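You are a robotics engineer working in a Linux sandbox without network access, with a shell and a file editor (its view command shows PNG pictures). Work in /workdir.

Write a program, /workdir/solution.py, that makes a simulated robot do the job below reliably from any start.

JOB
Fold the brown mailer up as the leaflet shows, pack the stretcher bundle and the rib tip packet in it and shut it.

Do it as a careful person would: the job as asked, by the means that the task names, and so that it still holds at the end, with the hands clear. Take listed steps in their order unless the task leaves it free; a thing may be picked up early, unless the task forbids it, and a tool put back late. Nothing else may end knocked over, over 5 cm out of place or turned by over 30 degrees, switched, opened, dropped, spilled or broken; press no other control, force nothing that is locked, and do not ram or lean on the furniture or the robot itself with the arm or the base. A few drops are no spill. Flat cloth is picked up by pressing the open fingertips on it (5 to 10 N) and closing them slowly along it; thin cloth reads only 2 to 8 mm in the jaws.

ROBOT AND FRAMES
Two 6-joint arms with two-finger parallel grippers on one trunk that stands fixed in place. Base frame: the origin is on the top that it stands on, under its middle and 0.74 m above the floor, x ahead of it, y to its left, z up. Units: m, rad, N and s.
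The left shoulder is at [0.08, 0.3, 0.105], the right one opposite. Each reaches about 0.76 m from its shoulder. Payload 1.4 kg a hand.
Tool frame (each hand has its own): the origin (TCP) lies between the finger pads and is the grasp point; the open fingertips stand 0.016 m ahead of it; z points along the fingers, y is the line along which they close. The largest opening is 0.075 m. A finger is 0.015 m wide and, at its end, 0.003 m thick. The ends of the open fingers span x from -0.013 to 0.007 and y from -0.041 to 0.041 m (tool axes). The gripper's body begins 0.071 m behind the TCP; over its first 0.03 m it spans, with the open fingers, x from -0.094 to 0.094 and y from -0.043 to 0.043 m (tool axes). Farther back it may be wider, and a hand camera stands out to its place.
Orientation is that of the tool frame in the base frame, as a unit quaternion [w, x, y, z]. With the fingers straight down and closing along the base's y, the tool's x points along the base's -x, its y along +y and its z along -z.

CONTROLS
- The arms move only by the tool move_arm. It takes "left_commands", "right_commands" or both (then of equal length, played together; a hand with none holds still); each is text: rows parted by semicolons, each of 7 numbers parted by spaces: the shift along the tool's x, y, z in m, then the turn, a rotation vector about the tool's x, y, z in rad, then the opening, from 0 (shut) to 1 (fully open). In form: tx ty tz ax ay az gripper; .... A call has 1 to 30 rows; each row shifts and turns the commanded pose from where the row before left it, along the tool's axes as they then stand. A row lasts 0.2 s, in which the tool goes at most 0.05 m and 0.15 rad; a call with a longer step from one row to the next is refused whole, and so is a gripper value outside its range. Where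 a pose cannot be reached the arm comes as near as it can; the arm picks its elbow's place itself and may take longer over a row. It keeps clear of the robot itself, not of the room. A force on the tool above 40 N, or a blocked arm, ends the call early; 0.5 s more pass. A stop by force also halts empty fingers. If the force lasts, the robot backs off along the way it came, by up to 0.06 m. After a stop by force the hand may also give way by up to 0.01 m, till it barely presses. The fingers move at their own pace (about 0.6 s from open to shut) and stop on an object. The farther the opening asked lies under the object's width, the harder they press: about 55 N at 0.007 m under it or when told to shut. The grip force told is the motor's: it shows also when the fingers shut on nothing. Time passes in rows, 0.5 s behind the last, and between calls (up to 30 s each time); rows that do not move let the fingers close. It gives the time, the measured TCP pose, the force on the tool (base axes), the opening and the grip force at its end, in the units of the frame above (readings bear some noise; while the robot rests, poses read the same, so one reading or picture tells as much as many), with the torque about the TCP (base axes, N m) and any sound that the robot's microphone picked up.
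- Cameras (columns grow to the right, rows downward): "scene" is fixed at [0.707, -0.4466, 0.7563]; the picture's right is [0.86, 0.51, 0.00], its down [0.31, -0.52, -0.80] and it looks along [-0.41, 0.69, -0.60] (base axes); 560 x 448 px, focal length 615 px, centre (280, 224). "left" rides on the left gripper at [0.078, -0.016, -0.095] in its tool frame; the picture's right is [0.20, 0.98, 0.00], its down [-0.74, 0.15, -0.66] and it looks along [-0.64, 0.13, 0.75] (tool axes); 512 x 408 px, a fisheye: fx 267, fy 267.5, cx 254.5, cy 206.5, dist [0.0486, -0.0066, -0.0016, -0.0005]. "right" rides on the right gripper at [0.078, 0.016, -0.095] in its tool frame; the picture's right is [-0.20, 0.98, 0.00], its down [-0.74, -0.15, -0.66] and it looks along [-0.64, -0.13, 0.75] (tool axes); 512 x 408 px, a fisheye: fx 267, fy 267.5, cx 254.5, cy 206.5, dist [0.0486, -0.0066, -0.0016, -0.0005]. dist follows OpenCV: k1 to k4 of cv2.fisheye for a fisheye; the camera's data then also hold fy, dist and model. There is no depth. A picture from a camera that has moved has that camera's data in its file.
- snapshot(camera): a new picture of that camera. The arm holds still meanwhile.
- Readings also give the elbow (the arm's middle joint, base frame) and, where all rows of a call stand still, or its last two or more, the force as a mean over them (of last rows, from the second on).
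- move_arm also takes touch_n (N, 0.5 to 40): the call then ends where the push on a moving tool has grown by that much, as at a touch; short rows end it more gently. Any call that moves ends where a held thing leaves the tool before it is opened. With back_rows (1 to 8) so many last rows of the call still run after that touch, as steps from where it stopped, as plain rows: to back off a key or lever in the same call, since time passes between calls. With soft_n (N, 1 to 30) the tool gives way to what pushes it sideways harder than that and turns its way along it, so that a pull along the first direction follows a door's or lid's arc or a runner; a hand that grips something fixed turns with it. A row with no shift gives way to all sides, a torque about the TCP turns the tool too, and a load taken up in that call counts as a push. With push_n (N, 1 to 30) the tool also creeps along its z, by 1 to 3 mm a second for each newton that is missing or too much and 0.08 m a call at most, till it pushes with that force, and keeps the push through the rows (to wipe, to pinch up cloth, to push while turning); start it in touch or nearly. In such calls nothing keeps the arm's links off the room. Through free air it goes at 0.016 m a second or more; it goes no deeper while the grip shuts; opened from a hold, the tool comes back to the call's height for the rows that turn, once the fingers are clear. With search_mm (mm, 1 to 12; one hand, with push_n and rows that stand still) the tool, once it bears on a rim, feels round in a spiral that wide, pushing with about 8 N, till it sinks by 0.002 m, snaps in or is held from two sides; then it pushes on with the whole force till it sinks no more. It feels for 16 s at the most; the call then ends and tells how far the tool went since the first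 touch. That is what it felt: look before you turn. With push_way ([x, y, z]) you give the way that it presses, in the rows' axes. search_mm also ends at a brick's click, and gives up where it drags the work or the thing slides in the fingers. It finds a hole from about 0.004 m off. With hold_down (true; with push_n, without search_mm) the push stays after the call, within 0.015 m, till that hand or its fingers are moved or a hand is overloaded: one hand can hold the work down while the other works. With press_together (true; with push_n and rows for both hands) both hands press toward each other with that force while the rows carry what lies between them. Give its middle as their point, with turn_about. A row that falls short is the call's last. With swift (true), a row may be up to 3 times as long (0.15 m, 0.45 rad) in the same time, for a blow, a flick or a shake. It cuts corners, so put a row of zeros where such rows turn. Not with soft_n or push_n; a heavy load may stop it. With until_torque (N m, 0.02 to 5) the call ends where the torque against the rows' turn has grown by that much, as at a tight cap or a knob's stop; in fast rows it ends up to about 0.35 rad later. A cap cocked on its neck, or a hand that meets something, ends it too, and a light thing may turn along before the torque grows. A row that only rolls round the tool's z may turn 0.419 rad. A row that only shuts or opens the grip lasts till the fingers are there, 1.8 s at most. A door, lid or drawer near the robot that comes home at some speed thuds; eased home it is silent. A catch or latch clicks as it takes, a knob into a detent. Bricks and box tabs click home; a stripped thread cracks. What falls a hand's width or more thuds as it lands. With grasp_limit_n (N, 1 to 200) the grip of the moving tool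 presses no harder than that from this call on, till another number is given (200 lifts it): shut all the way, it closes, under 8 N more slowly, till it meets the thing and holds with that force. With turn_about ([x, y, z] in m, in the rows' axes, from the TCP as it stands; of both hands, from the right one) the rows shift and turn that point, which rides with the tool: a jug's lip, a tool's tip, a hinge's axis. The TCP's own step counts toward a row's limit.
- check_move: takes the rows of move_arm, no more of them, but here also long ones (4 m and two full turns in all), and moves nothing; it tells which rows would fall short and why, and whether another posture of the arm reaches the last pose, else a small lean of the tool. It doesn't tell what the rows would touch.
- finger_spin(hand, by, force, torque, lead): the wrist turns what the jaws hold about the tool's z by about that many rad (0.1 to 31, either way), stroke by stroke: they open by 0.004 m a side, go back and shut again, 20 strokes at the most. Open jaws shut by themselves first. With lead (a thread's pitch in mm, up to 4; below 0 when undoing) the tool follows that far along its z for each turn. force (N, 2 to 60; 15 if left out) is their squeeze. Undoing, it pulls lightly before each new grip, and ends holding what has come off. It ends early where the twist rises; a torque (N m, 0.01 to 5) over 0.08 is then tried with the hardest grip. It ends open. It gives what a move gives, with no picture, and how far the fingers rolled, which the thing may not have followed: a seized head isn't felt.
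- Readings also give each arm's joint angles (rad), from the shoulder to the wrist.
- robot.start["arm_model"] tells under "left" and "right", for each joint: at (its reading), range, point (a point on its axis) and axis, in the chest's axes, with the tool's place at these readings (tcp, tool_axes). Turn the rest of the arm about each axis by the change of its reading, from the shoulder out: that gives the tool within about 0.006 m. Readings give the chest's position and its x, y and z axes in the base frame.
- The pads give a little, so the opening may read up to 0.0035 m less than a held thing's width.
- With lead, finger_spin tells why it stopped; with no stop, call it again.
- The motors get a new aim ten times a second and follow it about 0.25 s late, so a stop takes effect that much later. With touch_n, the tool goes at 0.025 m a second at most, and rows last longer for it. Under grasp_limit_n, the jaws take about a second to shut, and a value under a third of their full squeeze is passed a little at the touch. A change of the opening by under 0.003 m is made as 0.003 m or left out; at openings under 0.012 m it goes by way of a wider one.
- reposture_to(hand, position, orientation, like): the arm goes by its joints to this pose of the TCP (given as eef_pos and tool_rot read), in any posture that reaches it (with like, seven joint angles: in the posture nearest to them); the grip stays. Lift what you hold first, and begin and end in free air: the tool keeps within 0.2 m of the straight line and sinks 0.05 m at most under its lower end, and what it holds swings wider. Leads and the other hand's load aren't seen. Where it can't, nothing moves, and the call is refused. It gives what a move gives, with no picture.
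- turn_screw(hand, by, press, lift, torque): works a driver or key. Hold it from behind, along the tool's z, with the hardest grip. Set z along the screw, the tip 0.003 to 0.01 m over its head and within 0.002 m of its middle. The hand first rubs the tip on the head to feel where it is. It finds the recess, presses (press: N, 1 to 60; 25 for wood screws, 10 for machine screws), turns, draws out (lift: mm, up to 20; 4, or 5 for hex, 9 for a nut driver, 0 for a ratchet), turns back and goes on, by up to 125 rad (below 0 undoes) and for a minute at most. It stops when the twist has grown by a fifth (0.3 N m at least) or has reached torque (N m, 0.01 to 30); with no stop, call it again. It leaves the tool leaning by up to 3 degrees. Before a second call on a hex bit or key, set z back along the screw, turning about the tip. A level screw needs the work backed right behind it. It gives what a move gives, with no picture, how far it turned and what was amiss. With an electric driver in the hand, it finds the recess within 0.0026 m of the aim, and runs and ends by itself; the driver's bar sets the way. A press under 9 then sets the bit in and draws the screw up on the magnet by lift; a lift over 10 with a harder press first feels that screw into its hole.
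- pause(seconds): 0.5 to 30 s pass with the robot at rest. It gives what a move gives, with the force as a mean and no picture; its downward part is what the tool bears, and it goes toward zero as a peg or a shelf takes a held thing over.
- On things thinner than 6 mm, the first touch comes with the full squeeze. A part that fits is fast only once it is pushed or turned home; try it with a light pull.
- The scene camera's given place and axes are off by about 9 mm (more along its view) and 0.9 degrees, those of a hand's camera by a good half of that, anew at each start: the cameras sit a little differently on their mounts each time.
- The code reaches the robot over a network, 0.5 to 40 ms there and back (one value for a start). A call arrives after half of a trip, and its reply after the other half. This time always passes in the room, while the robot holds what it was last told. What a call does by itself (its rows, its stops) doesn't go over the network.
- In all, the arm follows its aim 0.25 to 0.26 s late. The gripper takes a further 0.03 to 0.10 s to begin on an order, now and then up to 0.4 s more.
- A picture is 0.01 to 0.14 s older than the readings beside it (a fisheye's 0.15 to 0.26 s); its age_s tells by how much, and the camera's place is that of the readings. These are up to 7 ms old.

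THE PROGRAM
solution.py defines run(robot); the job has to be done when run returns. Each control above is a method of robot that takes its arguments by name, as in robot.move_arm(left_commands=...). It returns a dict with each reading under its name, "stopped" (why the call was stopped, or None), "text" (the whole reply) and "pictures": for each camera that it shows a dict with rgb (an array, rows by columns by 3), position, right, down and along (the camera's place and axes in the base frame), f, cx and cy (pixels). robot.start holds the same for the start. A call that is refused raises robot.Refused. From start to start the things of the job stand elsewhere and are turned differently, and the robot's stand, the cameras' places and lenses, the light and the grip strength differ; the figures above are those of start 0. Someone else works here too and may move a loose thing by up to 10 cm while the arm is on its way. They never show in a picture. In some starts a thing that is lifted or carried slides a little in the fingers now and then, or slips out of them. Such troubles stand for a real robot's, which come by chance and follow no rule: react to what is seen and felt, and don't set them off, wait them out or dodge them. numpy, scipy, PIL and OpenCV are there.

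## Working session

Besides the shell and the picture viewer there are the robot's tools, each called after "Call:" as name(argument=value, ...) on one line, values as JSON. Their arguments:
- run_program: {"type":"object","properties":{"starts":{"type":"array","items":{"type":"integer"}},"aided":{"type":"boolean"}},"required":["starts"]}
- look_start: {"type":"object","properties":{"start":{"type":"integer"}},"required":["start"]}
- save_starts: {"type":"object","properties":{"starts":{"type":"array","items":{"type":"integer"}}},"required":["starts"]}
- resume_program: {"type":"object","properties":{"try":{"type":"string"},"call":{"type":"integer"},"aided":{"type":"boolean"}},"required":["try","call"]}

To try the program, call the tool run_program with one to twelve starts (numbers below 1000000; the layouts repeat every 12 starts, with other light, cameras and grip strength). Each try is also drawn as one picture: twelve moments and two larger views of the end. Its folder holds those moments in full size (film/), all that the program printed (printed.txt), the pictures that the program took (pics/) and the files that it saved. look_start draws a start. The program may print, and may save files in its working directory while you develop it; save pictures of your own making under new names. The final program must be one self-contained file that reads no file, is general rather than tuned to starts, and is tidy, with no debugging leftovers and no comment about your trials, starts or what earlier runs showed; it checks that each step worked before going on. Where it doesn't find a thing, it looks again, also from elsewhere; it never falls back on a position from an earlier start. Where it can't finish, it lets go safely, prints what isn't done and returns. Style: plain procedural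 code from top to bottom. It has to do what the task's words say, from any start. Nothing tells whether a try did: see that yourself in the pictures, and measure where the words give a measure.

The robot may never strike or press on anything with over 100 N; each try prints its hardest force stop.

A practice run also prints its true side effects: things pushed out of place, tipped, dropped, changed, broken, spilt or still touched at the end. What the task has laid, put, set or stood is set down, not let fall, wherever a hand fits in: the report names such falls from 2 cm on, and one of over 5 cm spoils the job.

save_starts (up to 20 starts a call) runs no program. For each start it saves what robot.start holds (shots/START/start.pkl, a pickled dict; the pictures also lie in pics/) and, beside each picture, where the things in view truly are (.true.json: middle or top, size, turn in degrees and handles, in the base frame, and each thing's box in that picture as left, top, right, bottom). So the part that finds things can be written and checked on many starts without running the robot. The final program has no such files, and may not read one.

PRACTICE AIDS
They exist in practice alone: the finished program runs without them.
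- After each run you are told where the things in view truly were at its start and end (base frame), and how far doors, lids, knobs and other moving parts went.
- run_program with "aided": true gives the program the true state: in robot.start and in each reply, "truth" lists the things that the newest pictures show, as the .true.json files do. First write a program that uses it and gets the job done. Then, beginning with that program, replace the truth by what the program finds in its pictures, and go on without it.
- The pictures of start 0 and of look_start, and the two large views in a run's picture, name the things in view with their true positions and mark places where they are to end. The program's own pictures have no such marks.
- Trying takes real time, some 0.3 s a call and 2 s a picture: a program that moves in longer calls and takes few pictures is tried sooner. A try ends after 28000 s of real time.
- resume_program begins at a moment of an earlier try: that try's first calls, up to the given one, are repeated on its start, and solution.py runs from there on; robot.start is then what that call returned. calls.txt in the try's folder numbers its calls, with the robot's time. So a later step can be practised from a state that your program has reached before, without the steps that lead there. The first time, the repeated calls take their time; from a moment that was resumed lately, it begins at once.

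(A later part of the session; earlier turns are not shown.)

```bash
cd /workdir; cat src/30_see.py src/40_start.py
```

```text
# ---------------------------------------------------------------- seeing

def project(view, points):
    """Pixel places of points in the base frame."""
    cam = view.camera
    x, y, z = np.moveaxis((points - view.p) @ view.R, -1, 0)
    if 'dist' not in cam:
        z = np.maximum(z, 1e-3)
        return np.stack([cam['cx'] + cam['f'] * x / z, cam['cy'] + cam['f'] * y / z], -1)
    r = np.hypot(x, y) + 1e-12
    angle = np.arctan2(r, z)
    bent = angle * np.polyval([*cam['dist'][::-1], 1], np.minimum(angle, 1.45) ** 2) + 10 * (angle > 1.45)
    return np.stack([cam['cx'] + cam['f'] * bent * x / r, cam['cy'] + cam['fy'] * bent * y / r], -1)


def sample(image, pixels):
    if not pixels.size:
        return np.zeros(pixels.shape[:2] + image.shape[2:])
    pixels = pixels.astype(np.float32)
    return cv2.remap(image, pixels[..., 0], pixels[..., 1], cv2.INTER_LINEAR, borderValue=0)


def view_of(camera, pose=None):
    """A picture with its camera's place; without a pose, the one that the robot tells."""
    p, R = pose or (np.array(camera['position']), np.column_stack([camera['right'], camera['down'], camera['along']]))
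    arms = np.vstack([fine_balls(h, read_joints(h) + G.offset[h], width(h) / 0.075) for h in SIDE])
    return SimpleNamespace(camera=camera, p=p, R=R, rgb=cv2.GaussianBlur(camera['rgb'].astype(np.float32), (0, 0), 0.7),
                           arms=arms[np.linalg.norm(arms[:, :3] - p, axis=1) > arms[:, 3] + 0.02])


def look(name):
    camera = G.robot.snapshot(camera=name)['pictures'][name]
    if name == 'scene':
        return view_of(camera, G.scene)
    (p, R), (shift, turn) = tool(name), G.mount[name]
    return view_of(camera, (p + R @ shift, R @ turn))


def redness(rgb):
    """Above zero for card, below for the green table."""
    return (rgb[..., 0] - rgb[..., 1]) / (rgb.sum(-1) + 30)


def tan(rgb):
    """About 0.2 for card, 0 for anything grey and -0.15 for the table, give or take the camera's tint."""
    return rgb @ V(2, -1, -1) / (rgb.sum(-1) + 30)


def unhidden(view, points):
    """Which points no arm covers."""
    rays, middles = unit(points - view.p), view.arms[:, :3] - view.p
    along = np.clip(rays @ middles.T, 0, np.linalg.norm(points - view.p, axis=1)[:, None] - 0.01)
    return (np.linalg.norm(along[..., None] * rays[:, None] - middles, axis=-1) > view.arms[:, 3]).all(1)


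def from_above(view, height=0.0, cell=0.0025):
    """The picture redrawn as a map of a level plane, and each of its cells' places."""
    x, y = np.meshgrid(np.arange(-0.2, 0.65, cell), np.arange(-0.8, 0.85, cell), indexing='ij')
    points = np.stack([x, y, np.full_like(x, height)], -1)
    return sample(view.rgb, project(view, points)), points


FINGER_RIM = np.array([(7, 15, -33), (7, 6.6, -14), (7, 3.7, 1), (7, 2.4, 9), (6, 1.9, 14.5), (5, 1.2, 15.9),
                       (4, 0.3, 15.6), (-4, 0, 15.3), (-9.5, 0, 11), (-13, 0, 6.8), (-21, 0, -3), (-30, 0, -15.5)]) / 1000


def find_mount(h, camera):
    """Where a hand's camera sits in its tool frame, from the outline of the open fingers."""
    view = view_of(camera)
    p, R = read_pose(h)
    p0, R0 = view.p, view.R = R.T @ (view.p - p), R.T @ view.R
    light = view.rgb.max(2) + 15
    points, ahead, sides = [], [], []
    for s in (-1, 1):
        rim = FINGER_RIM * [1, s, 1] + [0, s * width(h) / 2, 0]
        for a, b in zip(rim[:-1], rim[1:]):
            n = int(np.clip(np.linalg.norm(b - a) / 0.003, 2, 5))
            points += [a + (b - a) * (i + 0.5) / n for i in range(n)]
            ahead += [1e-4 * unit(b - a)] * n
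            sides += [[s]] * n
    points = np.array(points)
    out = unit(project(view, points + ahead) - project(view, points))[:, ::-1] * [-1, 1] * sides
    grid = np.arange(-0.012, 0.0121, 0.001)
    shifts = np.stack(np.meshgrid(grid, grid, 1.5 * grid[::3]), -1).reshape(-1, 3) @ R0.T
    pixels = project(view, points - shifts[:, None])
    contrast = np.log((sample(light, pixels + 2 * out) + 1) / (sample(light, pixels - 2 * out) + 1))
    change = np.r_[shifts[np.clip(contrast, -0.1, 0.35).mean(1).argmax()], ZERO]

    def seen(change):
        view.p, view.R = p0 + change[:3], turned(change[3:]) @ R0
        return project(view, points)

    for span in (4, 3, 2, 2):
        pixels, steps = seen(change), np.arange(-span - 1, span + 1.01, 0.25)
        profile = sample(light, pixels[:, None] + steps[:, None] * out[:, None])
        rise = profile[:, 8:] - profile[:, :-8]
        edge, clear = pixels + steps[4:-4][rise.argmax(1), None] * out, rise.max(1) > 8
        change = least_squares(lambda c: np.r_[softened(((seen(c) - edge) * out).sum(1)[clear], 0.7),
                                               c[:3] / 0.005, c[3:] / 0.003], change, x_scale=0.001).x
    seen(change)
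    return view.p, view.R


def softened(errors, scale):
    """Errors whose squares grow only slowly beyond `scale`."""
    return np.sign(errors) * scale * np.sqrt(np.log1p((errors / scale) ** 2))


def find_table_edge(view):
    rgb, points = from_above(view)
    green = (redness(rgb) < -0.04) & (rgb[..., 1] > rgb[..., 2])
    rows = np.nonzero(green.sum(1) > 15)[0]
    if not len(rows):
        raise Failed('the table is not in view')
    return points[rows.max(), 0, 0]


def search_blank(view, headings=range(0, 360, 3), near=None):
    """The flat blank's pose, to a few mm, and how well it fits (1 at best)."""
    cell = 0.005
    rgb, points = from_above(view, cell=cell)
    red = redness(rgb)
    score = cv2.copyMakeBorder((red > 0.03).astype(np.float32) - (red < -0.03), 64, 64, 64, 64, cv2.BORDER_CONSTANT)
    best = (-2, None)
    for heading in headings:
        shape = np.zeros((129, 129), np.uint8)
        for panel in PANELS.values():
            corners = (panel.outline @ Rz(rad(heading))[:2, :2].T / cell + 64)[:, ::-1]
            cv2.fillPoly(shape, [np.round(corners * 16).astype(np.int32)], 1, shift=4)
        pattern = 2.0 * shape - cv2.dilate(shape, np.ones((11, 11), np.uint8))
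        fits = cv2.matchTemplate(score, pattern.astype(np.float32), cv2.TM_CCORR) / np.abs(pattern).sum()
        if near is not None:
            fits[np.linalg.norm(points - near, axis=-1) > 0.08] = -1
        if fits.max() > best[0]:
            best = fits.max(), (points[np.unravel_index(fits.argmax(), fits.shape)], Rz(rad(heading)))
    return best[1], best[0]


def rim_in_room(poses, index):
    p, R = (np.array(column)[RIM_PANEL[index]] for column in zip(*poses.values()))
    return np.einsum('nij,nj->ni', R, RIM_POINT[index]) + p, np.einsum('nij,nj->ni', R, RIM_OUT[index]), R[:, :, 2]


def trace_outline(view, poses, span):
    """Where the mailer's outline shows, within `span` pixels of where it is expected.

    Gives the rim points' numbers, their steps to the card's corner, the pixels found and the ways outward."""
    points, out, normal = rim_in_room(poses, slice(None))
    away = unit(np.cross(np.cross(normal, out), points - view.p))
    away *= np.sign((away * out).sum(1))[:, None]
    corner = np.sign((away * normal).sum(1))[:, None] * normal * CARD / 2
    points = points + corner
    free = unhidden(view, points)
    for gap in (0.001, 0.005):
        free &= first_hit(poses, view.p, unit(points + gap * away - view.p))[0] < 0
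    index = np.nonzero(free)[0]
    points, away = points[index], away[index]
    pixels = project(view, points)
    along = unit(project(view, points + 0.001 * np.cross(away, unit(points - view.p))) - pixels)
    across = along[:, ::-1] * [-1, 1]
    across *= np.sign(((project(view, points + 0.001 * away) - pixels) * across).sum(1))[:, None]
    steps = np.arange(-span - 3, span + 3.01, 0.5)
    profile = sample(view.rgb, pixels[:, None] + steps[:, None] * across[:, None])
    colour, light, shown = tan(profile), np.log(profile + 10), profile.sum(-1) > 25
    card = np.median(colour[shown[:, 0], 0]) - 0.1 if shown[:, 0].any() else 1
    drop = np.linalg.norm(light[:, 4:-8] - light[:, 8:-4], axis=-1) * shown[:, 12:]
    drop *= (colour[:, :-12] > card) & (colour[:, 12:] < card - 0.03)
    peak = drop.argmax(1)
    good = (drop.max(1) > 0.15) & (peak > 0) & (peak < drop.shape[1] - 1)
    a, b, c = (drop[good, peak[good] + k] for k in (-1, 0, 1))
    offset = steps[6:-6][peak[good]] + 0.5 * np.clip(0.5 * (a - c) / (a - 2 * b + c - 1e-9), -0.5, 0.5)
    return index[good], corner[index[good]], pixels[good] + offset[:, None] * across[good], across[good]


def hangs_on(name, hinge):
    return name is not None and (name == hinge or hangs_on(PANELS[name].parent, hinge))


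ON_TABLE = V(0.03, 0.03, 0.001, 0.004, 0.004, 0.2)      # how far a pose may be off: m and rad
NEAR = V(0.005, 0.005, 0.001, 0.004, 0.004, 0.03)
ANYWHERE = V(0.02, 0.02, 0.02, 0.08, 0.08, 0.08)
JOINT_PLAY = rad(V(0.4, 0.4, 0.4, 0.8, 0.8, 1.5))


def fit_mailer(view, box, folds, doubt=ON_TABLE, loose={}, spans=(16, 10, 6, 4, 3), h=None):
    """Refine the mailer's pose, and the folds named in `loose` (with their doubt in degrees), on its outline.

    With the hand that took the picture, its joints' offsets are refined too."""
    prior = np.diag(9 / np.r_[doubt, JOINT_PLAY, rad(list(loose.values()))] ** 2)
    swings = np.array([[hangs_on(name, hinge) for hinge in loose] for name in PANELS], float)
    change, pivots, axes = np.zeros(len(prior)), np.zeros((6, 3)), np.zeros((6, 3))

    def state():
        return ((box[0] + change[:3], turned(change[3:6]) @ box[1]),
                {**folds, **{name: folds.get(name, 0) + deg(a) for name, a in zip(loose, change[12:])}})

    for span in spans:
        index, corner, edge, across = trace_outline(view, panel_poses(*state()), span)
        for _ in range(3 * (len(index) > 10)):
            poses = panel_poses(*state())
            if h:
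                pivots, axes, p, R = links(h, read_joints(h) + G.offset[h] + change[6:12])
                view.p, view.R = p + R @ G.mount[h][0], R @ G.mount[h][1]
            points = rim_in_room(poses, index)[0] + corner
            pixels = project(view, points)
            slope = np.column_stack([((project(view, points + 1e-5 * e) - pixels) * across).sum(1) / 1e-5 for e in np.eye(3)])
            columns = [slope, np.cross(points - poses['bottom'][0], slope)]
            columns += [np.cross(slope, points - pivot) @ axis for pivot, axis in zip(pivots, axes)]
            for k, name in enumerate(loose):
                p, R = poses[name]
                columns.append(np.cross(points - p - R @ PANELS[name].point, slope) @ R @ PANELS[name].axis * swings[RIM_PANEL[index], k])
            slopes, errors = np.column_stack(columns), ((pixels - edge) * across).sum(1)
            weighed = slopes.T / (1 + (errors / max(0.7, span / 4)) ** 2)
            change -= np.linalg.solve(weighed @ slopes + prior, weighed @ errors + prior @ change)
    if len(index) <= 10:
        return SimpleNamespace(box=box, folds=folds, support=0, traced=1)
    box, folds = state()
    return SimpleNamespace(box=box, folds=folds, support=int((np.abs(errors) < 1.2).sum()), traced=len(errors),
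                           offset=change[6:12], spread=np.linalg.inv(weighed @ slopes + prior))


def outline_of(folds):
    return rim_in_room(panel_poses((ZERO, np.eye(3)), folds), slice(None))[0]


def silhouette(view, box, outline):
    shape = np.zeros(view.rgb.shape[:2], np.uint8)
    pixels = np.int32(np.clip(np.round(project(view, box[0] + outline @ box[1].T)), -3000, 3000))
    for k in range(len(PANELS)):
        cv2.fillPoly(shape, [pixels[RIM_PANEL == k]], 1)
    return shape > 0


def card_in(view):
    """For each pixel 1 if it has the card's colour, -1 if not, and 0 where an arm may be."""
    clear = np.ones(view.rgb.shape[:2], np.uint8)
    for ball in view.arms[(view.arms[:, :3] - view.p) @ view.R[:, 2] > 0.02]:
        size = 1.15 * view.camera['f'] * np.arcsin(ball[3] / np.linalg.norm(ball[:3] - view.p))
        cv2.circle(clear, np.int32(project(view, ball[:3])).tolist(), int(size + 2), 0, -1)
    colour = tan(view.rgb)
    card = np.median(np.r_[colour[silhouette(view, G.box, outline_of(G.folds)) & (clear > 0) & (colour > 0.1)], 0.2])
    return np.clip((colour - card + 0.1) / 0.03, -1, 1) * clear


def search_pose(view, card):
    """The pose near the last known one in which the mailer's silhouette covers the most card."""
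    outline, best = outline_of(G.folds), G.box
    for step, reach in ((0.03, 4), (0.012, 2), (0.005, 1)):
        shifts = step * np.arange(-reach, reach + 1)
        best = max(((best[0] + V(x, y, 0), Rz(5 * turn) @ best[1]) for x, y, turn in itertools.product(shifts, repeat=3)),
                   key=lambda box: card[silhouette(view, box, outline)].sum())
    return best


def search_folds(view, card, box, folds, names):
    """The folds, with those named set to quite another angle where the silhouette calls for it."""
    area = (np.linalg.norm(box[0] - view.p) / view.camera['f']) ** 2
    for name in names:
        now = folds[name]
        folds = {**folds, name: max((now, *range(0, 100, 7)), key=lambda a: -4e-4 * (a != now) - 4e-6 * abs(a - now)
                                    + area * card[silhouette(view, box, outline_of({**folds, name: a}))].sum())}
    return folds


def levelled(box):
    return box[0] * [1, 1, 0], Rz(rad(heading_of(box[1])))


def locate(camera, names, tilted):
    """The best fit of the mailer to a new picture, with the named folds open to doubt; None if it is no good."""
    h, view = camera if camera in SIDE else None, look(camera)
    card, place = card_in(view), (view.p, view.R)
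    doubt = ANYWHERE if tilted else NEAR if h else ON_TABLE
    loose = {name: 8 if name in names else 3 if tilted or G.folds[name] > 5 else 0.7 for name in list(PANELS)[1:]}

    def fit(box, folds):
        view.p, view.R = place
        found = fit_mailer(view, box, folds, doubt, loose, (30, 22, 15, 10, 6, 4, 3)[2 * (not h):], h)
        within = card[silhouette(view, found.box, outline_of(found.folds))]
        found.missing = (within < -0.5).sum() / (1 + np.count_nonzero(within))
        found.good = found.support > max(30, found.traced / 2) and found.missing < 0.2
        view.p, view.R = place
        return found

    first = fit(G.box, G.folds)
    tries = [first, fit(first.box, first.folds), fit(search_pose(view, card), G.folds)]
    if not h:
        tries += [fit(found.box, search_folds(view, card, found.box, found.folds, names)) for found in tries[1:]]
    found = max(tries, key=lambda f: f.support * (1 - f.missing) * (1 + f.good))
    D.tries = tries  # dbg
    if found.good:
        G.box = found.box if tilted else levelled(found.box)
        G.folds.update({name: found.folds[name] for name in names})
        return found


def observe(*names, tilted=False):
    """Bring the mailer's pose and some folds up to date, if the scene camera sees enough of it."""
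    return locate('scene', names, tilted)


def expect(folds):
    """Check that some folds have come to rest near the given angles."""
    G.folds.update(folds)
    observe(*folds)
    for name, angle in folds.items():
        if G.folds[name] < angle - 25:
            raise Failed('the fold of the %s has not held' % name)


def sight(h, *names, tilted=False):
    """Look with a hand that hovers near the mailer, and set right both its own place and the mailer's."""
    before = G.box
    found = locate(h, names, tilted)
    if not (found or observe(tilted=tilted)) or np.linalg.norm(G.box[0] - before[0]) > 0.035:
        raise Failed('the mailer is not where it should be')
    if found:
        set_offset(h, G.offset[h] + found.offset)


def find_blank(view, doubt=ON_TABLE):
    box, quality = search_blank(view)
    found = fit_mailer(view, box, {}, doubt, spans=(8, 6, 4, 3, 2))
    if quality < 0.35 or found.support < 60:
        raise Failed('the flat mailer is not in view')
    return found.box
# ---------------------------------------------------------------- getting ready

def gap_between(a, b):
    """How far apart two poses of the mailer are: m and degrees."""
    return np.linalg.norm(a[0] - b[0]), deg(np.linalg.norm(turn_of(a[1].T @ b[1])))


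def wake(robot):
    G.robot, G.reply, G.heard = robot, robot.start, ''
    G.scene, G.edge, G.box, G.folds, G.goods = None, 0.5, None, dict.fromkeys(PANELS, 0), {}
    G.holder, G.carried, G.board = None, None, np.zeros((1, 4))
    G.offset, G.calibrated = ({h: np.zeros(6) for h in SIDE} for _ in range(2))
    G.grip = {h: 1.0 for h in SIDE}
    G.command = {h: read_pose(h) for h in SIDE}
    G.aim = {h: Aim(*read_pose(h)) for h in SIDE}
    G.mount = {h: find_mount(h, robot.start['pictures'][h]) for h in SIDE}
    for h in SIDE:
        anchor(h, parked(h))


def in_sight(h, aim, points):
    """Which points a hand's camera would show from an aim, clear of its own gripper."""
    shift, turn = G.mount[h]
    view = SimpleNamespace(camera=G.robot.start['pictures'][h], p=aim.p + aim.R @ shift, R=aim.R @ turn)
    u, v = project(view, points).T
    return (np.abs(u - 256) < 235) & (v > 15) & (v < 300) & ((v < 200) | (np.abs(u - 256) < 70) | (np.abs(u - 256) > 160))


def survey_aims(h, box, count=6):
    """Poses from which a hand's camera sees much of the blank's outline, in postures as unlike as can be."""
    points, out, _ = rim_in_room(panel_poses(box, {}), slice(None))
    beside = points + 0.005 * out
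    outline = points[(first_hit(panel_poses(box, {}), box[0] + Z, unit(beside - box[0] - Z))[0] < 0)
                     & (beside[:, 0] < G.edge - 0.02)]
    random, found = np.random.default_rng(0), []
    for _ in range(2500):
        p = V(random.uniform(0.19, 0.38), box[0][1] + random.uniform(-0.2, 0.2), random.uniform(0.08, 0.14))
        aim = Aim(p, downward(random.uniform(0, 360), random.uniform(0, 35), random.uniform(0, 360)))
        q = ik(h, aim.p, aim.R)
        joints, axes, _, _ = links(h, q)
        if joints[4, 0] > 0.17 and abs(q[0]) < 1.15 and room(h, aim) > 0.035:
            effect = np.hstack([np.cross(axes, p - joints) / 0.0015, axes / 0.007])
            found.append((in_sight(h, aim, outline).sum(), aim, effect @ effect.T))
    found = sorted(found, key=lambda f: -f[0])[:max(count, len(found) // 4)]
    known, aims = np.eye(6), []
    while found and len(aims) < count:
        _, aim, gain = found.pop(int(np.argmax([np.linalg.slogdet(known + f[2])[1] - sum(
            1 / (0.1 + np.linalg.norm(turn_of(f[1].R.T @ a.R))) for a in aims) for f in found])))
        known = known + gain
        aims.append(aim)
    return aims


def sighting(h, found):
    """A hand's joint readings, the mailer's pose in its tool frame, and the weights for that pose's errors."""
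    (p, R), (c, B) = tool(h), found.box
    lever = np.eye(6)
    lever[:3, 3:] = np.cross(np.eye(3), c - p).T
    spread = 16 * found.spread[:6, :6] + lever @ np.diag([0.0015] * 3 + [0.008] * 3) ** 2 @ lever.T
    return h, read_joints(h), R.T @ (c - p), R.T @ B, np.linalg.inv(np.linalg.cholesky(spread))


def survey(box):
    """Look at the blank with both hands."""
    sightings = []
    for h in SIDE:
        for aim in survey_aims(h, box):
            swing(h, aim)
            G.reply = G.robot.pause(seconds=0.5)
            view = look(h)
            guess = search_blank(view, heading_of(box[1]) + np.arange(-9, 10, 3), box[0])[0]
            found = fit_mailer(view, guess, {}, ANYWHERE, spans=(30, 24, 16, 10, 6, 4, 3, 3))
            if found.support > max(60, 0.7 * found.traced):
                sightings.append(sighting(h, found))
        swing(h, parked(h))
    return sightings


def agree(sightings, box, doubt=0.02):
    """The blank's pose and the joints' offsets with which all sightings agree best."""
    def unpacked(x):
        return (box[0] + V(x[0], x[1], 0), Rz(x[2]) @ box[1]), {'left': x[3:9], 'right': x[9:15]}

    def errors(x):
        (c, B), offset = unpacked(x)
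        found = [x[:3] / doubt, x[3:] / 0.03]
        for h, q, point, axes, weights in sightings:
            p, R = fk(h, q + offset[h])
            found.append(softened(weights @ np.r_[p + R @ point - c, turn_of(R @ axes @ B.T)], 3))
        return np.concatenate(found)

    return unpacked(least_squares(errors, np.zeros(15), x_scale=0.01).x)


def calibrate():
    """Find the joints' offsets, the blank's pose and the scene camera's."""
    for _ in range(4):
        G.scene = None
        view = look('scene')
        before, G.edge = find_blank(view, ANYWHERE), find_table_edge(view)
        sightings = survey(levelled(before))
        view = look('scene')
        after = find_blank(view, ANYWHERE)
        shift, turn = gap_between(before, after)
        if shift < 0.004 and turn < 1 and all(sum(s[0] == h for s in sightings) >= 3 for h in SIDE):
            break
    else:
        raise Failed('the hands could not see the blank lying still')
    G.box, G.calibrated = agree(sightings, levelled(before))
    for h in SIDE:
        set_offset(h, G.calibrated[h])
    turn = G.box[1] @ after[1].T
    G.scene = view.p, view.R = G.box[0] + turn @ (view.p - after[0]), turn @ view.R
    G.edge = find_table_edge(view)
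    G.first = 'right' if G.box[0][1] > 0 else 'left'
```

```bash
cd /workdir; cat src/50_walls.py src/60_sides.py
```

```text
# ---------------------------------------------------------------- the front and back walls

def spring(angle):
    """The moment (N m) that bends a long crease to this angle for the first time."""
    return 0.004 * angle + 0.04 * (angle > 0)


def blend(a, b, t):
    """A pose of the mailer on the way from one to another."""
    return between(Aim(*a), Aim(*b), float(np.clip(t, 0, 1)))[:2]


def find_place(box, work):
    """The pose nearest to `box` in which the mailer is clear of the board and the hands have room for some aims."""
    (c, B), outline = G.box, outline_of(G.folds)[::3]

    def worth(change):
        p, R = box[0] + change * [1, 1, 0], Rz(change[2] / 0.12) @ box[1]
        gaps = [cdist(p + outline @ R.T, G.board[:, :3]).min() - 0.02]
        for h, aim in work:
            aim = Aim(p + R @ B.T @ (aim.p - c), R @ B.T @ aim.R, None, R @ B.T @ aim.force, R @ B.T @ aim.torque)
            arm = fine_balls(h, ik(h, aim.p, aim.R), 0.3)
            gaps += [room(h, aim) - 0.012, (cdist(arm[:, :3], G.board[:, :3]) - arm[:, 3:] - G.board[:, 3]).min() - 0.006]
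        return 10 * min(0, *gaps) - np.linalg.norm(change), (p, R)

    best = worth(ZERO)
    for change in sorted(itertools.product((-2, 0, 1), range(-10, 11), range(-4, 5)), key=np.linalg.norm):
        if -np.linalg.norm(change) / 100 > best[0]:
            best = max(best, worth(V(*change) / 100), key=lambda found: found[0])
    print('   place', (1000 * (best[1][0] - box[0])).round(), round(heading_of(best[1][1]) - heading_of(box[1])), round(1000 * best[0]))  # dbg
    return best[1]


PRESS_POINTS = np.array([(x, s * y, 3) for s in (-1, 1) for x, y in
                         ((0, 200), (0, 133), (0, 75), (-35, 85), (85, 75), (-85, 75), (-85, 30), (82, 120), (-82, 120),
                          (-170, 65), (-178, 113))]) / 1000


def pressing(point, R, box):
    return Aim(box[0] + box[1] @ point - R @ TIP, R, 0.0)


def drag_holds(target):
    """For each hand a place to press on the blank and a turn of the tool that leave room all the way to a target."""
    boxes = [blend(G.box, target, t) for t in (0, 0.5, 1)]
    turns = [downward(heading, lean, toward) for heading in range(0, 360, 45)
             for lean, toward in ((0, 0), (20, 0), (20, 70), (20, -70), (15, 140), (15, -140))]
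    holds = {h: [] for h in SIDE}
    for point in PRESS_POINTS:
        if max((c + B @ point)[0] for c, B in boxes) < G.edge - 0.025:
            for h in SIDE:
                found = []
                for R in turns:
                    aims = [pressing(point, R, box) for box in boxes]
                    spare = room(h, shifted(aims[0], 0.04 * Z))
                    if spare > 0.03:
                        found.append((min(spare, *(room(h, aim) for aim in aims + [shifted(aims[2], 0.04 * Z)])), point, R, aims))
                holds[h] += [f for f in sorted(found, key=lambda f: -f[0])[:6] if f[0] > 0.03]
    best = (0, None)
    for left in holds['left']:
        for right in holds['right']:
            span = np.linalg.norm(left[1] - right[1])
            worth = min(left[0], right[0], 0.07) + min(span, 0.3) / 5
            if span > 0.18 and worth > best[0] and all(apart(a, b) > 0.035 for a, b in zip(left[3], right[3])):
                best = worth, {'left': left[1:3], 'right': right[1:3]}
    return best[1]


def drag(holds, target, push=7.0):
    """Press on the flat blank with both hands and slide it to a target."""
    for h in SIDE:
        swing(h, shifted(pressing(*holds[h], G.box), 0.04 * Z))
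    move(0.01, **{h: [pressing(*holds[h], G.box)._replace(force=-push * Z)] for h in SIDE})
    st('pressed', *SIDE)
    rub = {h: 0.6 * push * unit(pressing(*holds[h], target).p - G.aim[h].p) for h in SIDE}
    for t in (0.3, 0.6, 0.85, 1, 1):
        aims = {h: pressing(*holds[h], blend(G.box, target, t)) for h in SIDE}
        move(0.012, **{h: [aims[h]._replace(force=rub[h] - push * Z)] for h in SIDE})
        for h in SIDE:
            rub[h] = np.clip(rub[h] + 150 * (aims[h].p - tool(h)[0]) * [1, 1, 0], -10, 10)
    move(0.01, **{h: [aims[h]._replace(force=-push * Z / 2), shifted(aims[h], 0.04 * Z)] for h in SIDE})
    for h in SIDE:
        swing(h, parked(h))


def edge_place():
    return placed(G.first, G.edge - 0.04, 0.14, np.interp(G.edge, (0.3, 0.43), (-43, -52)))


def drag_to_edge():
    """Slide the blank until a corner of its front wall stands out over the table's edge."""
    goal = edge_place()
    for _ in range(8):
        shift, turn = gap_between(G.box, goal)
        print('drag', round(shift, 3), round(turn, 1))  # dbg
        if shift < 0.012 and turn < 3.5:
            return
        for target in (blend(G.box, goal, share) for share in (1, 0.6, 0.3)):
            holds = drag_holds(target)
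            if holds:
                drag(holds, target)
                G.box = target
                break
        find_mailer()
    raise Failed('the blank could not be brought to the edge of the table')


def on_front(h, angle, y, lean, grip=None, depth=44, press=0.0, moment=0.0, box=None):
    """The aim that pinches the front wall, standing at `angle`, `depth` mm from its crease."""
    up, inward = V(cosd(angle), 0, sind(angle)), V(-sind(angle), 0, cosd(angle))
    R = frame(sind(lean) * Y - cosd(lean) * up, inward)
    torque = np.cross(-depth / 1000 * up, -press * Z) - moment * Y
    return on_box(h, V(54, y, 1.5) + depth * up, R, grip, -press * Z, torque, box=box)


def check_pinch(h):
    if not 0.001 < width(h) < 0.007:
        raise Failed('the %s hand has no hold of the card' % h)


def take(h, pinch, *names, distance=0.07, rise=0.0, tilted=False):
    """Look from close by, then pinch the card; `pinch` gives the aim for what is known of the mailer."""
    swing(h, shifted(backed(pinch(), distance), rise * Z))
    sight(h, *names, tilted=tilted)
    go(h, backed(pinch(), distance), pinch(), step=0.018)
    st('before pinch', h)
    set_grip(h, 0)
    check_pinch(h)


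def leave(h, distance=0.06):
    """Stop pressing, let go, draw back and park."""
    slack = G.aim[h]._replace(force=ZERO, torque=ZERO)
    go(h, slack, slack, slack._replace(grip=max(0.45, G.grip[h])), grasp_limit_n=200)
    go(h, slack, backed(slack, distance), step=0.025)
    swing(h, parked(h))
    if G.holder == h:
        G.holder = None


def fold_front():
    """Fold the front wall far over and hold it there for a while, so that it then stands upright."""
    h = G.first
    if G.folds['front'] < 60:
        drag_to_edge()

    def pinch():
        aim = on_front(h, G.folds['front'], 60, 38, 0.45)
        return aim._replace(R=aim.R @ Rz(rad(-4) * SIDE[h]))

    take(h, pinch, distance=0.05, rise=0.1)
    home = find_place(placed(h, min(0.28, G.edge - 0.04), 0.14, 0), [(h, on_front(h, a, 60, 38)) for a in (90, 145)])
    start = G.folds['front']
    go(h, *(on_front(h, a, 60, 38, press=2 + spring(a) / 0.1, moment=spring(a), box=blend(G.box, home, (a - max(40, start)) / 65))
            for a in np.arange(148, start, -5)[::-1]), step=0.02)
    st('fold', h)
    G.box = home
    check_pinch(h)
    G.reply = G.robot.pause(seconds=30)
    st('held', h)
    go(h, *(on_front(h, a, 60, 38, press=(a - 80) / 10, moment=(a - 88) / 100) for a in range(138, 87, -10)), step=0.02)
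    leave(h)
    expect({'front': 86})


def on_back_ear(h, angle, grip=None, press=0.0, moment=0.0, box=None):
    """The aim that pinches the hand's own back ear, and the wing beside it, with the back wall at `angle`."""
    up, outward = V(-cosd(angle), 0, sind(angle)), V(-sind(angle), 0, -cosd(angle))
    bent = turned(-rad(np.interp(angle, (115, 150), (0, 14))) * up)
    R = bent @ frame(sind(57) * Y - cosd(57) * up, outward)
    torque = np.cross(0.035 * Y - 0.046 * up, -press * Z) + moment * Y
    return on_box(h, V(-54, -97, 1.5) + 46 * up - 23 * bent @ Y, R, grip, -press * Z, torque, box=box)


def back_way(h):
    return [on_back_ear(h, a, None, 3 + spring(a) / 0.1, spring(a)) for a in range(60, 156, 5)]


def rolled(h, box, angle, pivot):
    """The mailer with a hand's own side lifted, turned about a line `pivot` mm beyond its middle."""
    point, R = for_hand(h, pivot / 1000 * Y, Rx(-rad(angle)))
    return box[0] + box[1] @ (point - R @ point), box[1] @ R


def fold_back():
    """One hand tips the blank by its front wall, so that the other can pinch the back ear and fold the wall by it."""
    h, g = G.first, OTHER[G.first]

    def handle(box, press=0.0):
        return on_front(g, G.folds['front'], 0, 25, press=press, box=box)

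    take(g, lambda: handle(G.box)._replace(grip=0.5), 'front')
    G.holder = g
    home = find_place(placed(h, min(0.29, G.edge - 0.025), 0.125, 8), [(h, aim) for aim in back_way(h)[1::6]])
    pinch = on_back_ear(h, 0, box=rolled(h, G.box, 22, 141))
    raised = find_place(placed(h, 0.315, 0.135, 12), [(h, pinch), (h, backed(pinch, 0.05))])
    way = [rolled(h, blend(G.box, raised, t), 25 * t, 141) for t in np.linspace(0.2, 1, 5)]
    go(g, *map(handle, way), step=0.015)
    st('raised', g)
    G.box = way[-1]
    observe(g + ' outer', tilted=True)
    take(h, lambda: on_back_ear(h, G.folds['back'], 0.5), 'back', distance=0.05, tilted=True)
    way = [(t, G.folds['back'] * (1 - t) + 55 * t, blend(G.box, home, t)) for t in np.linspace(0.2, 1, 5)]
    move(0.015, **{h: [on_back_ear(h, a, None, 2 * t, spring(a), box) for t, a, box in way],
                   g: [handle(box, 3 * t ** 3) for t, a, box in way]})
    st('down', h, g)
    G.box = home
    G.folds.update({'back': 55, g + ' outer': 0})
    go(h, on_back_ear(h, 55, None, 6, spring(55)))
    leave(g)
    go(h, *back_way(h), step=0.02)
    st('fold', h)
    check_pinch(h)
    go(h, *(on_back_ear(h, a, press=(a - 80) / 10, moment=(a - 85) / 100) for a in range(145, 84, -10)), step=0.02)
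    leave(h)
    expect({'back': 74})


# ---------------------------------------------------------------- the side walls

def pointing(heading, elevation, roll):
    """Tool axes with the fingers pointing down at `elevation` toward a heading, their broad side `roll` right of up."""
    z = V(cosd(elevation) * cosd(heading), cosd(elevation) * sind(heading), -sind(elevation))
    right = V(sind(heading), -cosd(heading), 0)
    return frame(z, np.cross(cosd(roll) * np.cross(right, z) + sind(roll) * right, z))


def ear_way(h, wall):
    """The aims with which the shut fingertips push an ear round its crease, nearly flat against its wall."""
    s, height = (1, 28) if wall == 'front' else (-1, 23)
    R = pointing(78, 40, 0) if s > 0 else pointing(140, 54, -155)
    hinge = V(s * (54 + height / np.tan(rad(G.folds[wall]))), -97.3, height)
    aims = []
    for angle, radius in ((-26, 42), (0, 35), (30, 34), (60, 34), (90, 34), (115, 34), (140, 34), (158, 34), (172, 34)):
        out, ahead = V(-s * sind(angle), -cosd(angle), 0), V(-s * cosd(angle), sind(angle), 0)
        aims.append(on_box(h, hinge + radius * out - 4 * ahead, R, 0.0, 8.5 * spring(max(angle, 0)) * ahead, tip=TIP))
    return aims


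def holding(g, box=None, press=8.0):
    """The aim of the hand that holds the front wall upright."""
    return on_front(g, 88, -50, 35, press=press, box=box)


def hold_at(g, box):
    """Slide the mailer to a place by its front wall and hold it down there."""
    if G.holder == OTHER[g]:
        leave(G.holder)
    if not G.holder:
        take(g, lambda: on_front(g, G.folds['front'], -50, 35, 0.5), 'front')
        G.holder = g
    go(g, holding(g, press=0), *(holding(g, blend(G.box, box, t), 0) for t in (0.33, 0.67, 1)), holding(g, box), step=0.02)
    check_pinch(g)
    G.box, G.folds['front'] = box, 88
    observe('back')


def set_down_at(g, box):
    """Leave the mailer at a place."""
    shift, turn = gap_between(G.box, box)
    if shift > 0.015 or turn > 6:
        hold_at(g, box)
    if G.holder:
        leave(G.holder)
        observe('back', 'front')


def beside(h, aim, out, up):
    """An aim shifted out to the hand's own side of the mailer, and up (mm)."""
    return shifted(aim, G.box[1] @ V(0, out * SIDE[h], up) / 1000)


def fold_ear(h, wall):
    swing(h, beside(h, ear_way(h, wall)[0], 70, 24))
    sight(h, wall)
    way = ear_way(h, wall)
    go(h, way[0], step=0.02)
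    st('at ear', h)
    go(h, *way[1:], step=0.01)
    st('ear', h)
    square = way[4]._replace(force=ZERO)
    go(h, way[6]._replace(force=way[6].force / 2), square, beside(h, square, 70, 24), step=0.015)
    G.folds['%s %s ear' % (h, wall)] = 90


# The inner fingertip's way round a side flap: its x, y and z and the opening (mm), the fingers' elevation and
# their tilt toward the front wall (degrees), and the push along y and z (N).
SCOOP = ((6, -245, 22, 0, 30, 0, 0, 0), (6, -197, 18, 0, 30, 0, 0, 0), (6, -180, 68, 0, 30, 0, 1, 1),
         (6, -160, 85, 20, 32, 0, 1, 1), (6, -145, 93, 42, 35, 0, 1, 0.5), (6, -128, 98, 62, 39, 0, 1.2, 0.5),
         (6, -100, 100, 62, 46, 0, 1.5, 0), (6, -76, 95, 62, 48, 0, 1.5, -1), (6, -64, 87, 56, 50, 0, 0.5, -1.5),
         (6, -62, 75, 50, 62, 0, 0.5, -2))
ROLL = ((8, -180, 88, 62, 68, 18, 0, 0), (8, -145, 90, 62, 64, 18, 0.5, 0), (8, -112, 100, 62, 56, 18, 1.2, 0),
        (8, -76, 95, 62, 52, 18, 1.5, -1), (8, -64, 86, 55, 52, 18, 0.5, -1.5), (8, -62, 73, 48, 65, 18, 0.5, -2),
        (6, -62, 55, 43, 80, 16, 0.5, -3), (4, -64, 38, 40, 90, 12, 0, -2), (3, -68, 27, 35, 90, 10, 0, -1),
        (3, -81, 26, 22, 90, 10, 0, 0), (3, -96, 27, 0, 90, 10, 0, 0))


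def roll_aim(h, x, y, z, opening, elevation, tilt, *push):
    R = Ry(rad(tilt)) @ pointing(np.interp(elevation, (40, 60), (85, 90)), elevation, 90)
    return on_box(h, (x, y, z), R, opening / 75, V(0, *push), tip=TIP + opening / 2000 * Y)


def side_place(h):
    """Where a hand can fold the ears and the flap on its own side."""
    box = placed(h, min(0.26, G.edge - 0.08), *((0.09, 10) if h == G.first else (0.03, 15)))
    aims = [beside(h, ear_way(h, wall)[k], out, out / 3) for wall in ('front', 'back') for k, out in ((0, 70), (4, 0), (8, 0))]
    aims += [beside(h, roll_aim(h, *SCOOP[k]), 0, up) for k, up in ((0, 45), (0, 0), (9, 0))]
    return find_place(box, [(OTHER[h], holding(OTHER[h]))] + [(h, aim) for aim in aims])


def fold_ears(h):
    hold_at(OTHER[h], side_place(h))
    fold_ear(h, 'front')
    fold_ear(h, 'back')
    swing(h, parked(h))
    if h == G.first:
        G.folds['back'] = 56
    observe('back')
    expect({h + ' front ear': 90, h + ' back ear': 90})


def lift_flap(h):
    """Get under the side flap while the other hand tips the mailer, and curl it, so that it stays up by itself."""
    g = OTHER[h]
    hold_at(g, side_place(h))
    swing(h, beside(h, roll_aim(h, *SCOOP[0]), 0, 45))
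    sight(h)
    way = [roll_aim(h, *point) for point in SCOOP]
    go(g, holding(g, press=0), holding(g, rolled(h, G.box, 17, 141 if h == G.first else 101), 0.5), step=0.015)
    st('rolled', g)
    go(h, *way[:2], step=0.015)
    go(g, holding(g), step=0.015)
    st('level', h, g)
    go(h, *way[2:], step=0.013)
    st('curl', h)
    go(h, *way[8:5:-1], roll_aim(h, 6, -200, 100, 62, 50, 0, 0, 0), step=0.015)
    swing(h, parked(h))
    G.folds[h + ' top'] = 30
    expect({h + ' outer': 48})


def tip_on_box(h):
    """Where the middle between the fingertips is in the mailer's frame (mm), written for the right hand."""
    (p, R), (c, B) = tool(h), G.box
    return for_hand(h, 1000 * B.T @ (p + R @ TIP - c), R)[0]


def seat_tabs(h):
    """Squeeze the inner wall upright and rub it down, so that its tabs catch. Gives the wall's place."""
    set_grip(h, 0)
    st('squeezed', h)
    wall, aim = tip_on_box(h)[1], G.aim[h]
    set_grip(h, 0, grasp_limit_n=13)
    go(h, aim._replace(force=-30 * Z), aim._replace(force=-30 * Z), step=0.005)
    st('rubbed', h)
    go(h, aim._replace(force=-8 * Z), step=0.01)
    set_grip(h, 10.6 / 75, grasp_limit_n=200)
    st('eased', h)
    set_grip(h, 0.3)
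    st('opened', h)
    go(h, roll_aim(h, 6, wall + 12, 88, 24, 90, 10, 0, 0), step=0.02)
    return wall


def press_top(h, wall):
    """Press on the wall's top until the tabs click."""
    def on_top(y, z, push=0):
        return on_box(h, (8, y, z), pointing(90, 90, 30), 0.0, -push * Z, tip=TIP)

    y = wall + 0.5
    go(h, on_top(y, 88), on_top(y, 74), step=0.02)
    y += wall + 0.5 - tip_on_box(h)[1]
    go(h, on_top(y, 74), on_top(y, 61), step=0.005)
    st('touch', h)
    G.heard = ''
    for push in (20, 28, 35):
        go(h, on_top(y, 63, push), on_top(y, 63, push), step=0.005)
        st('press', h)
        if 'click' in G.heard:
            break
    go(h, on_top(y, 63), on_top(y, 95), step=0.02)
    return 'click' in G.heard


def on_far_ear(h, angle, grip=None, press=0.0):
    """The aim that pinches the hand's own back ear from above, with the back wall at `angle`."""
    up, inward = V(-cosd(angle), 0, sind(angle)), V(sind(angle), 0, cosd(angle))
    R = frame(sind(39) * Y - cosd(39) * up, inward)
    return on_box(h, V(-54, -126, 1.5) + 44 * up, R, grip, -press * Z, np.cross(0.035 * Y - 0.042 * up, -press * Z))


def rolling_work(h):
    aims = [roll_aim(h, *ROLL[k]) for k in (0, 3, 6, 10)]
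    return [(h, aim) for aim in (backed(aims[0], 0.03), *aims, aims[3]._replace(force=-30 * Z))]


def square_back(g):
    """Hold the back wall upright, since its ear would else keep the first side wall from clicking home."""
    work = [(g, holding(g)), (g, backed(on_far_ear(g, 55), 0.06)), (g, on_far_ear(g, 88)), *rolling_work(OTHER[g])]
    set_down_at(g, find_place(placed(g, min(0.28, G.edge - 0.04), -0.035, 27), work))
    take(g, lambda: on_far_ear(g, G.folds['back'], 0.5), 'back', distance=0.06)
    G.holder = g
    go(g, *(on_far_ear(g, a, press=6) for a in np.linspace(G.folds['back'], 89, 4)), step=0.015)
    st('square', g)
    G.folds['back'] = 87
    observe()


def lock_side(h):
    """Roll the side flap over the ears and press its tabs home."""
    g = OTHER[h]
    if h == G.first:
        square_back(g)
    else:
        hold_at(g, find_place(side_place(h), [(g, holding(g)), *rolling_work(h)]))
    swing(h, backed(roll_aim(h, *ROLL[0]), 0.03))
    sight(h)
    way = [roll_aim(h, *point) for point in ROLL]
    go(h, *way[:4], step=0.013)
    st('over', h)
    go(h, *way[4:9], step=0.01)
    st('astride', h)
    follow(h, way[8:])
    G.folds[h + ' outer'] = 90
    if h != G.first:
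        leave(g)
    G.heard = ''
    wall = seat_tabs(h)
    if 'click' not in G.heard and not press_top(h, wall):
        G.folds.update({h + ' outer': 50, h + ' top': 36, h + ' inner': 70})
        raise Failed('the side wall did not click home')
    G.folds.update({h + ' top': 90, h + ' inner': 90, 'front': 89, 'back': 89})
    swing(h, parked(h))
    if G.holder:
        leave(g)
    expect({h + ' outer': 90})
```

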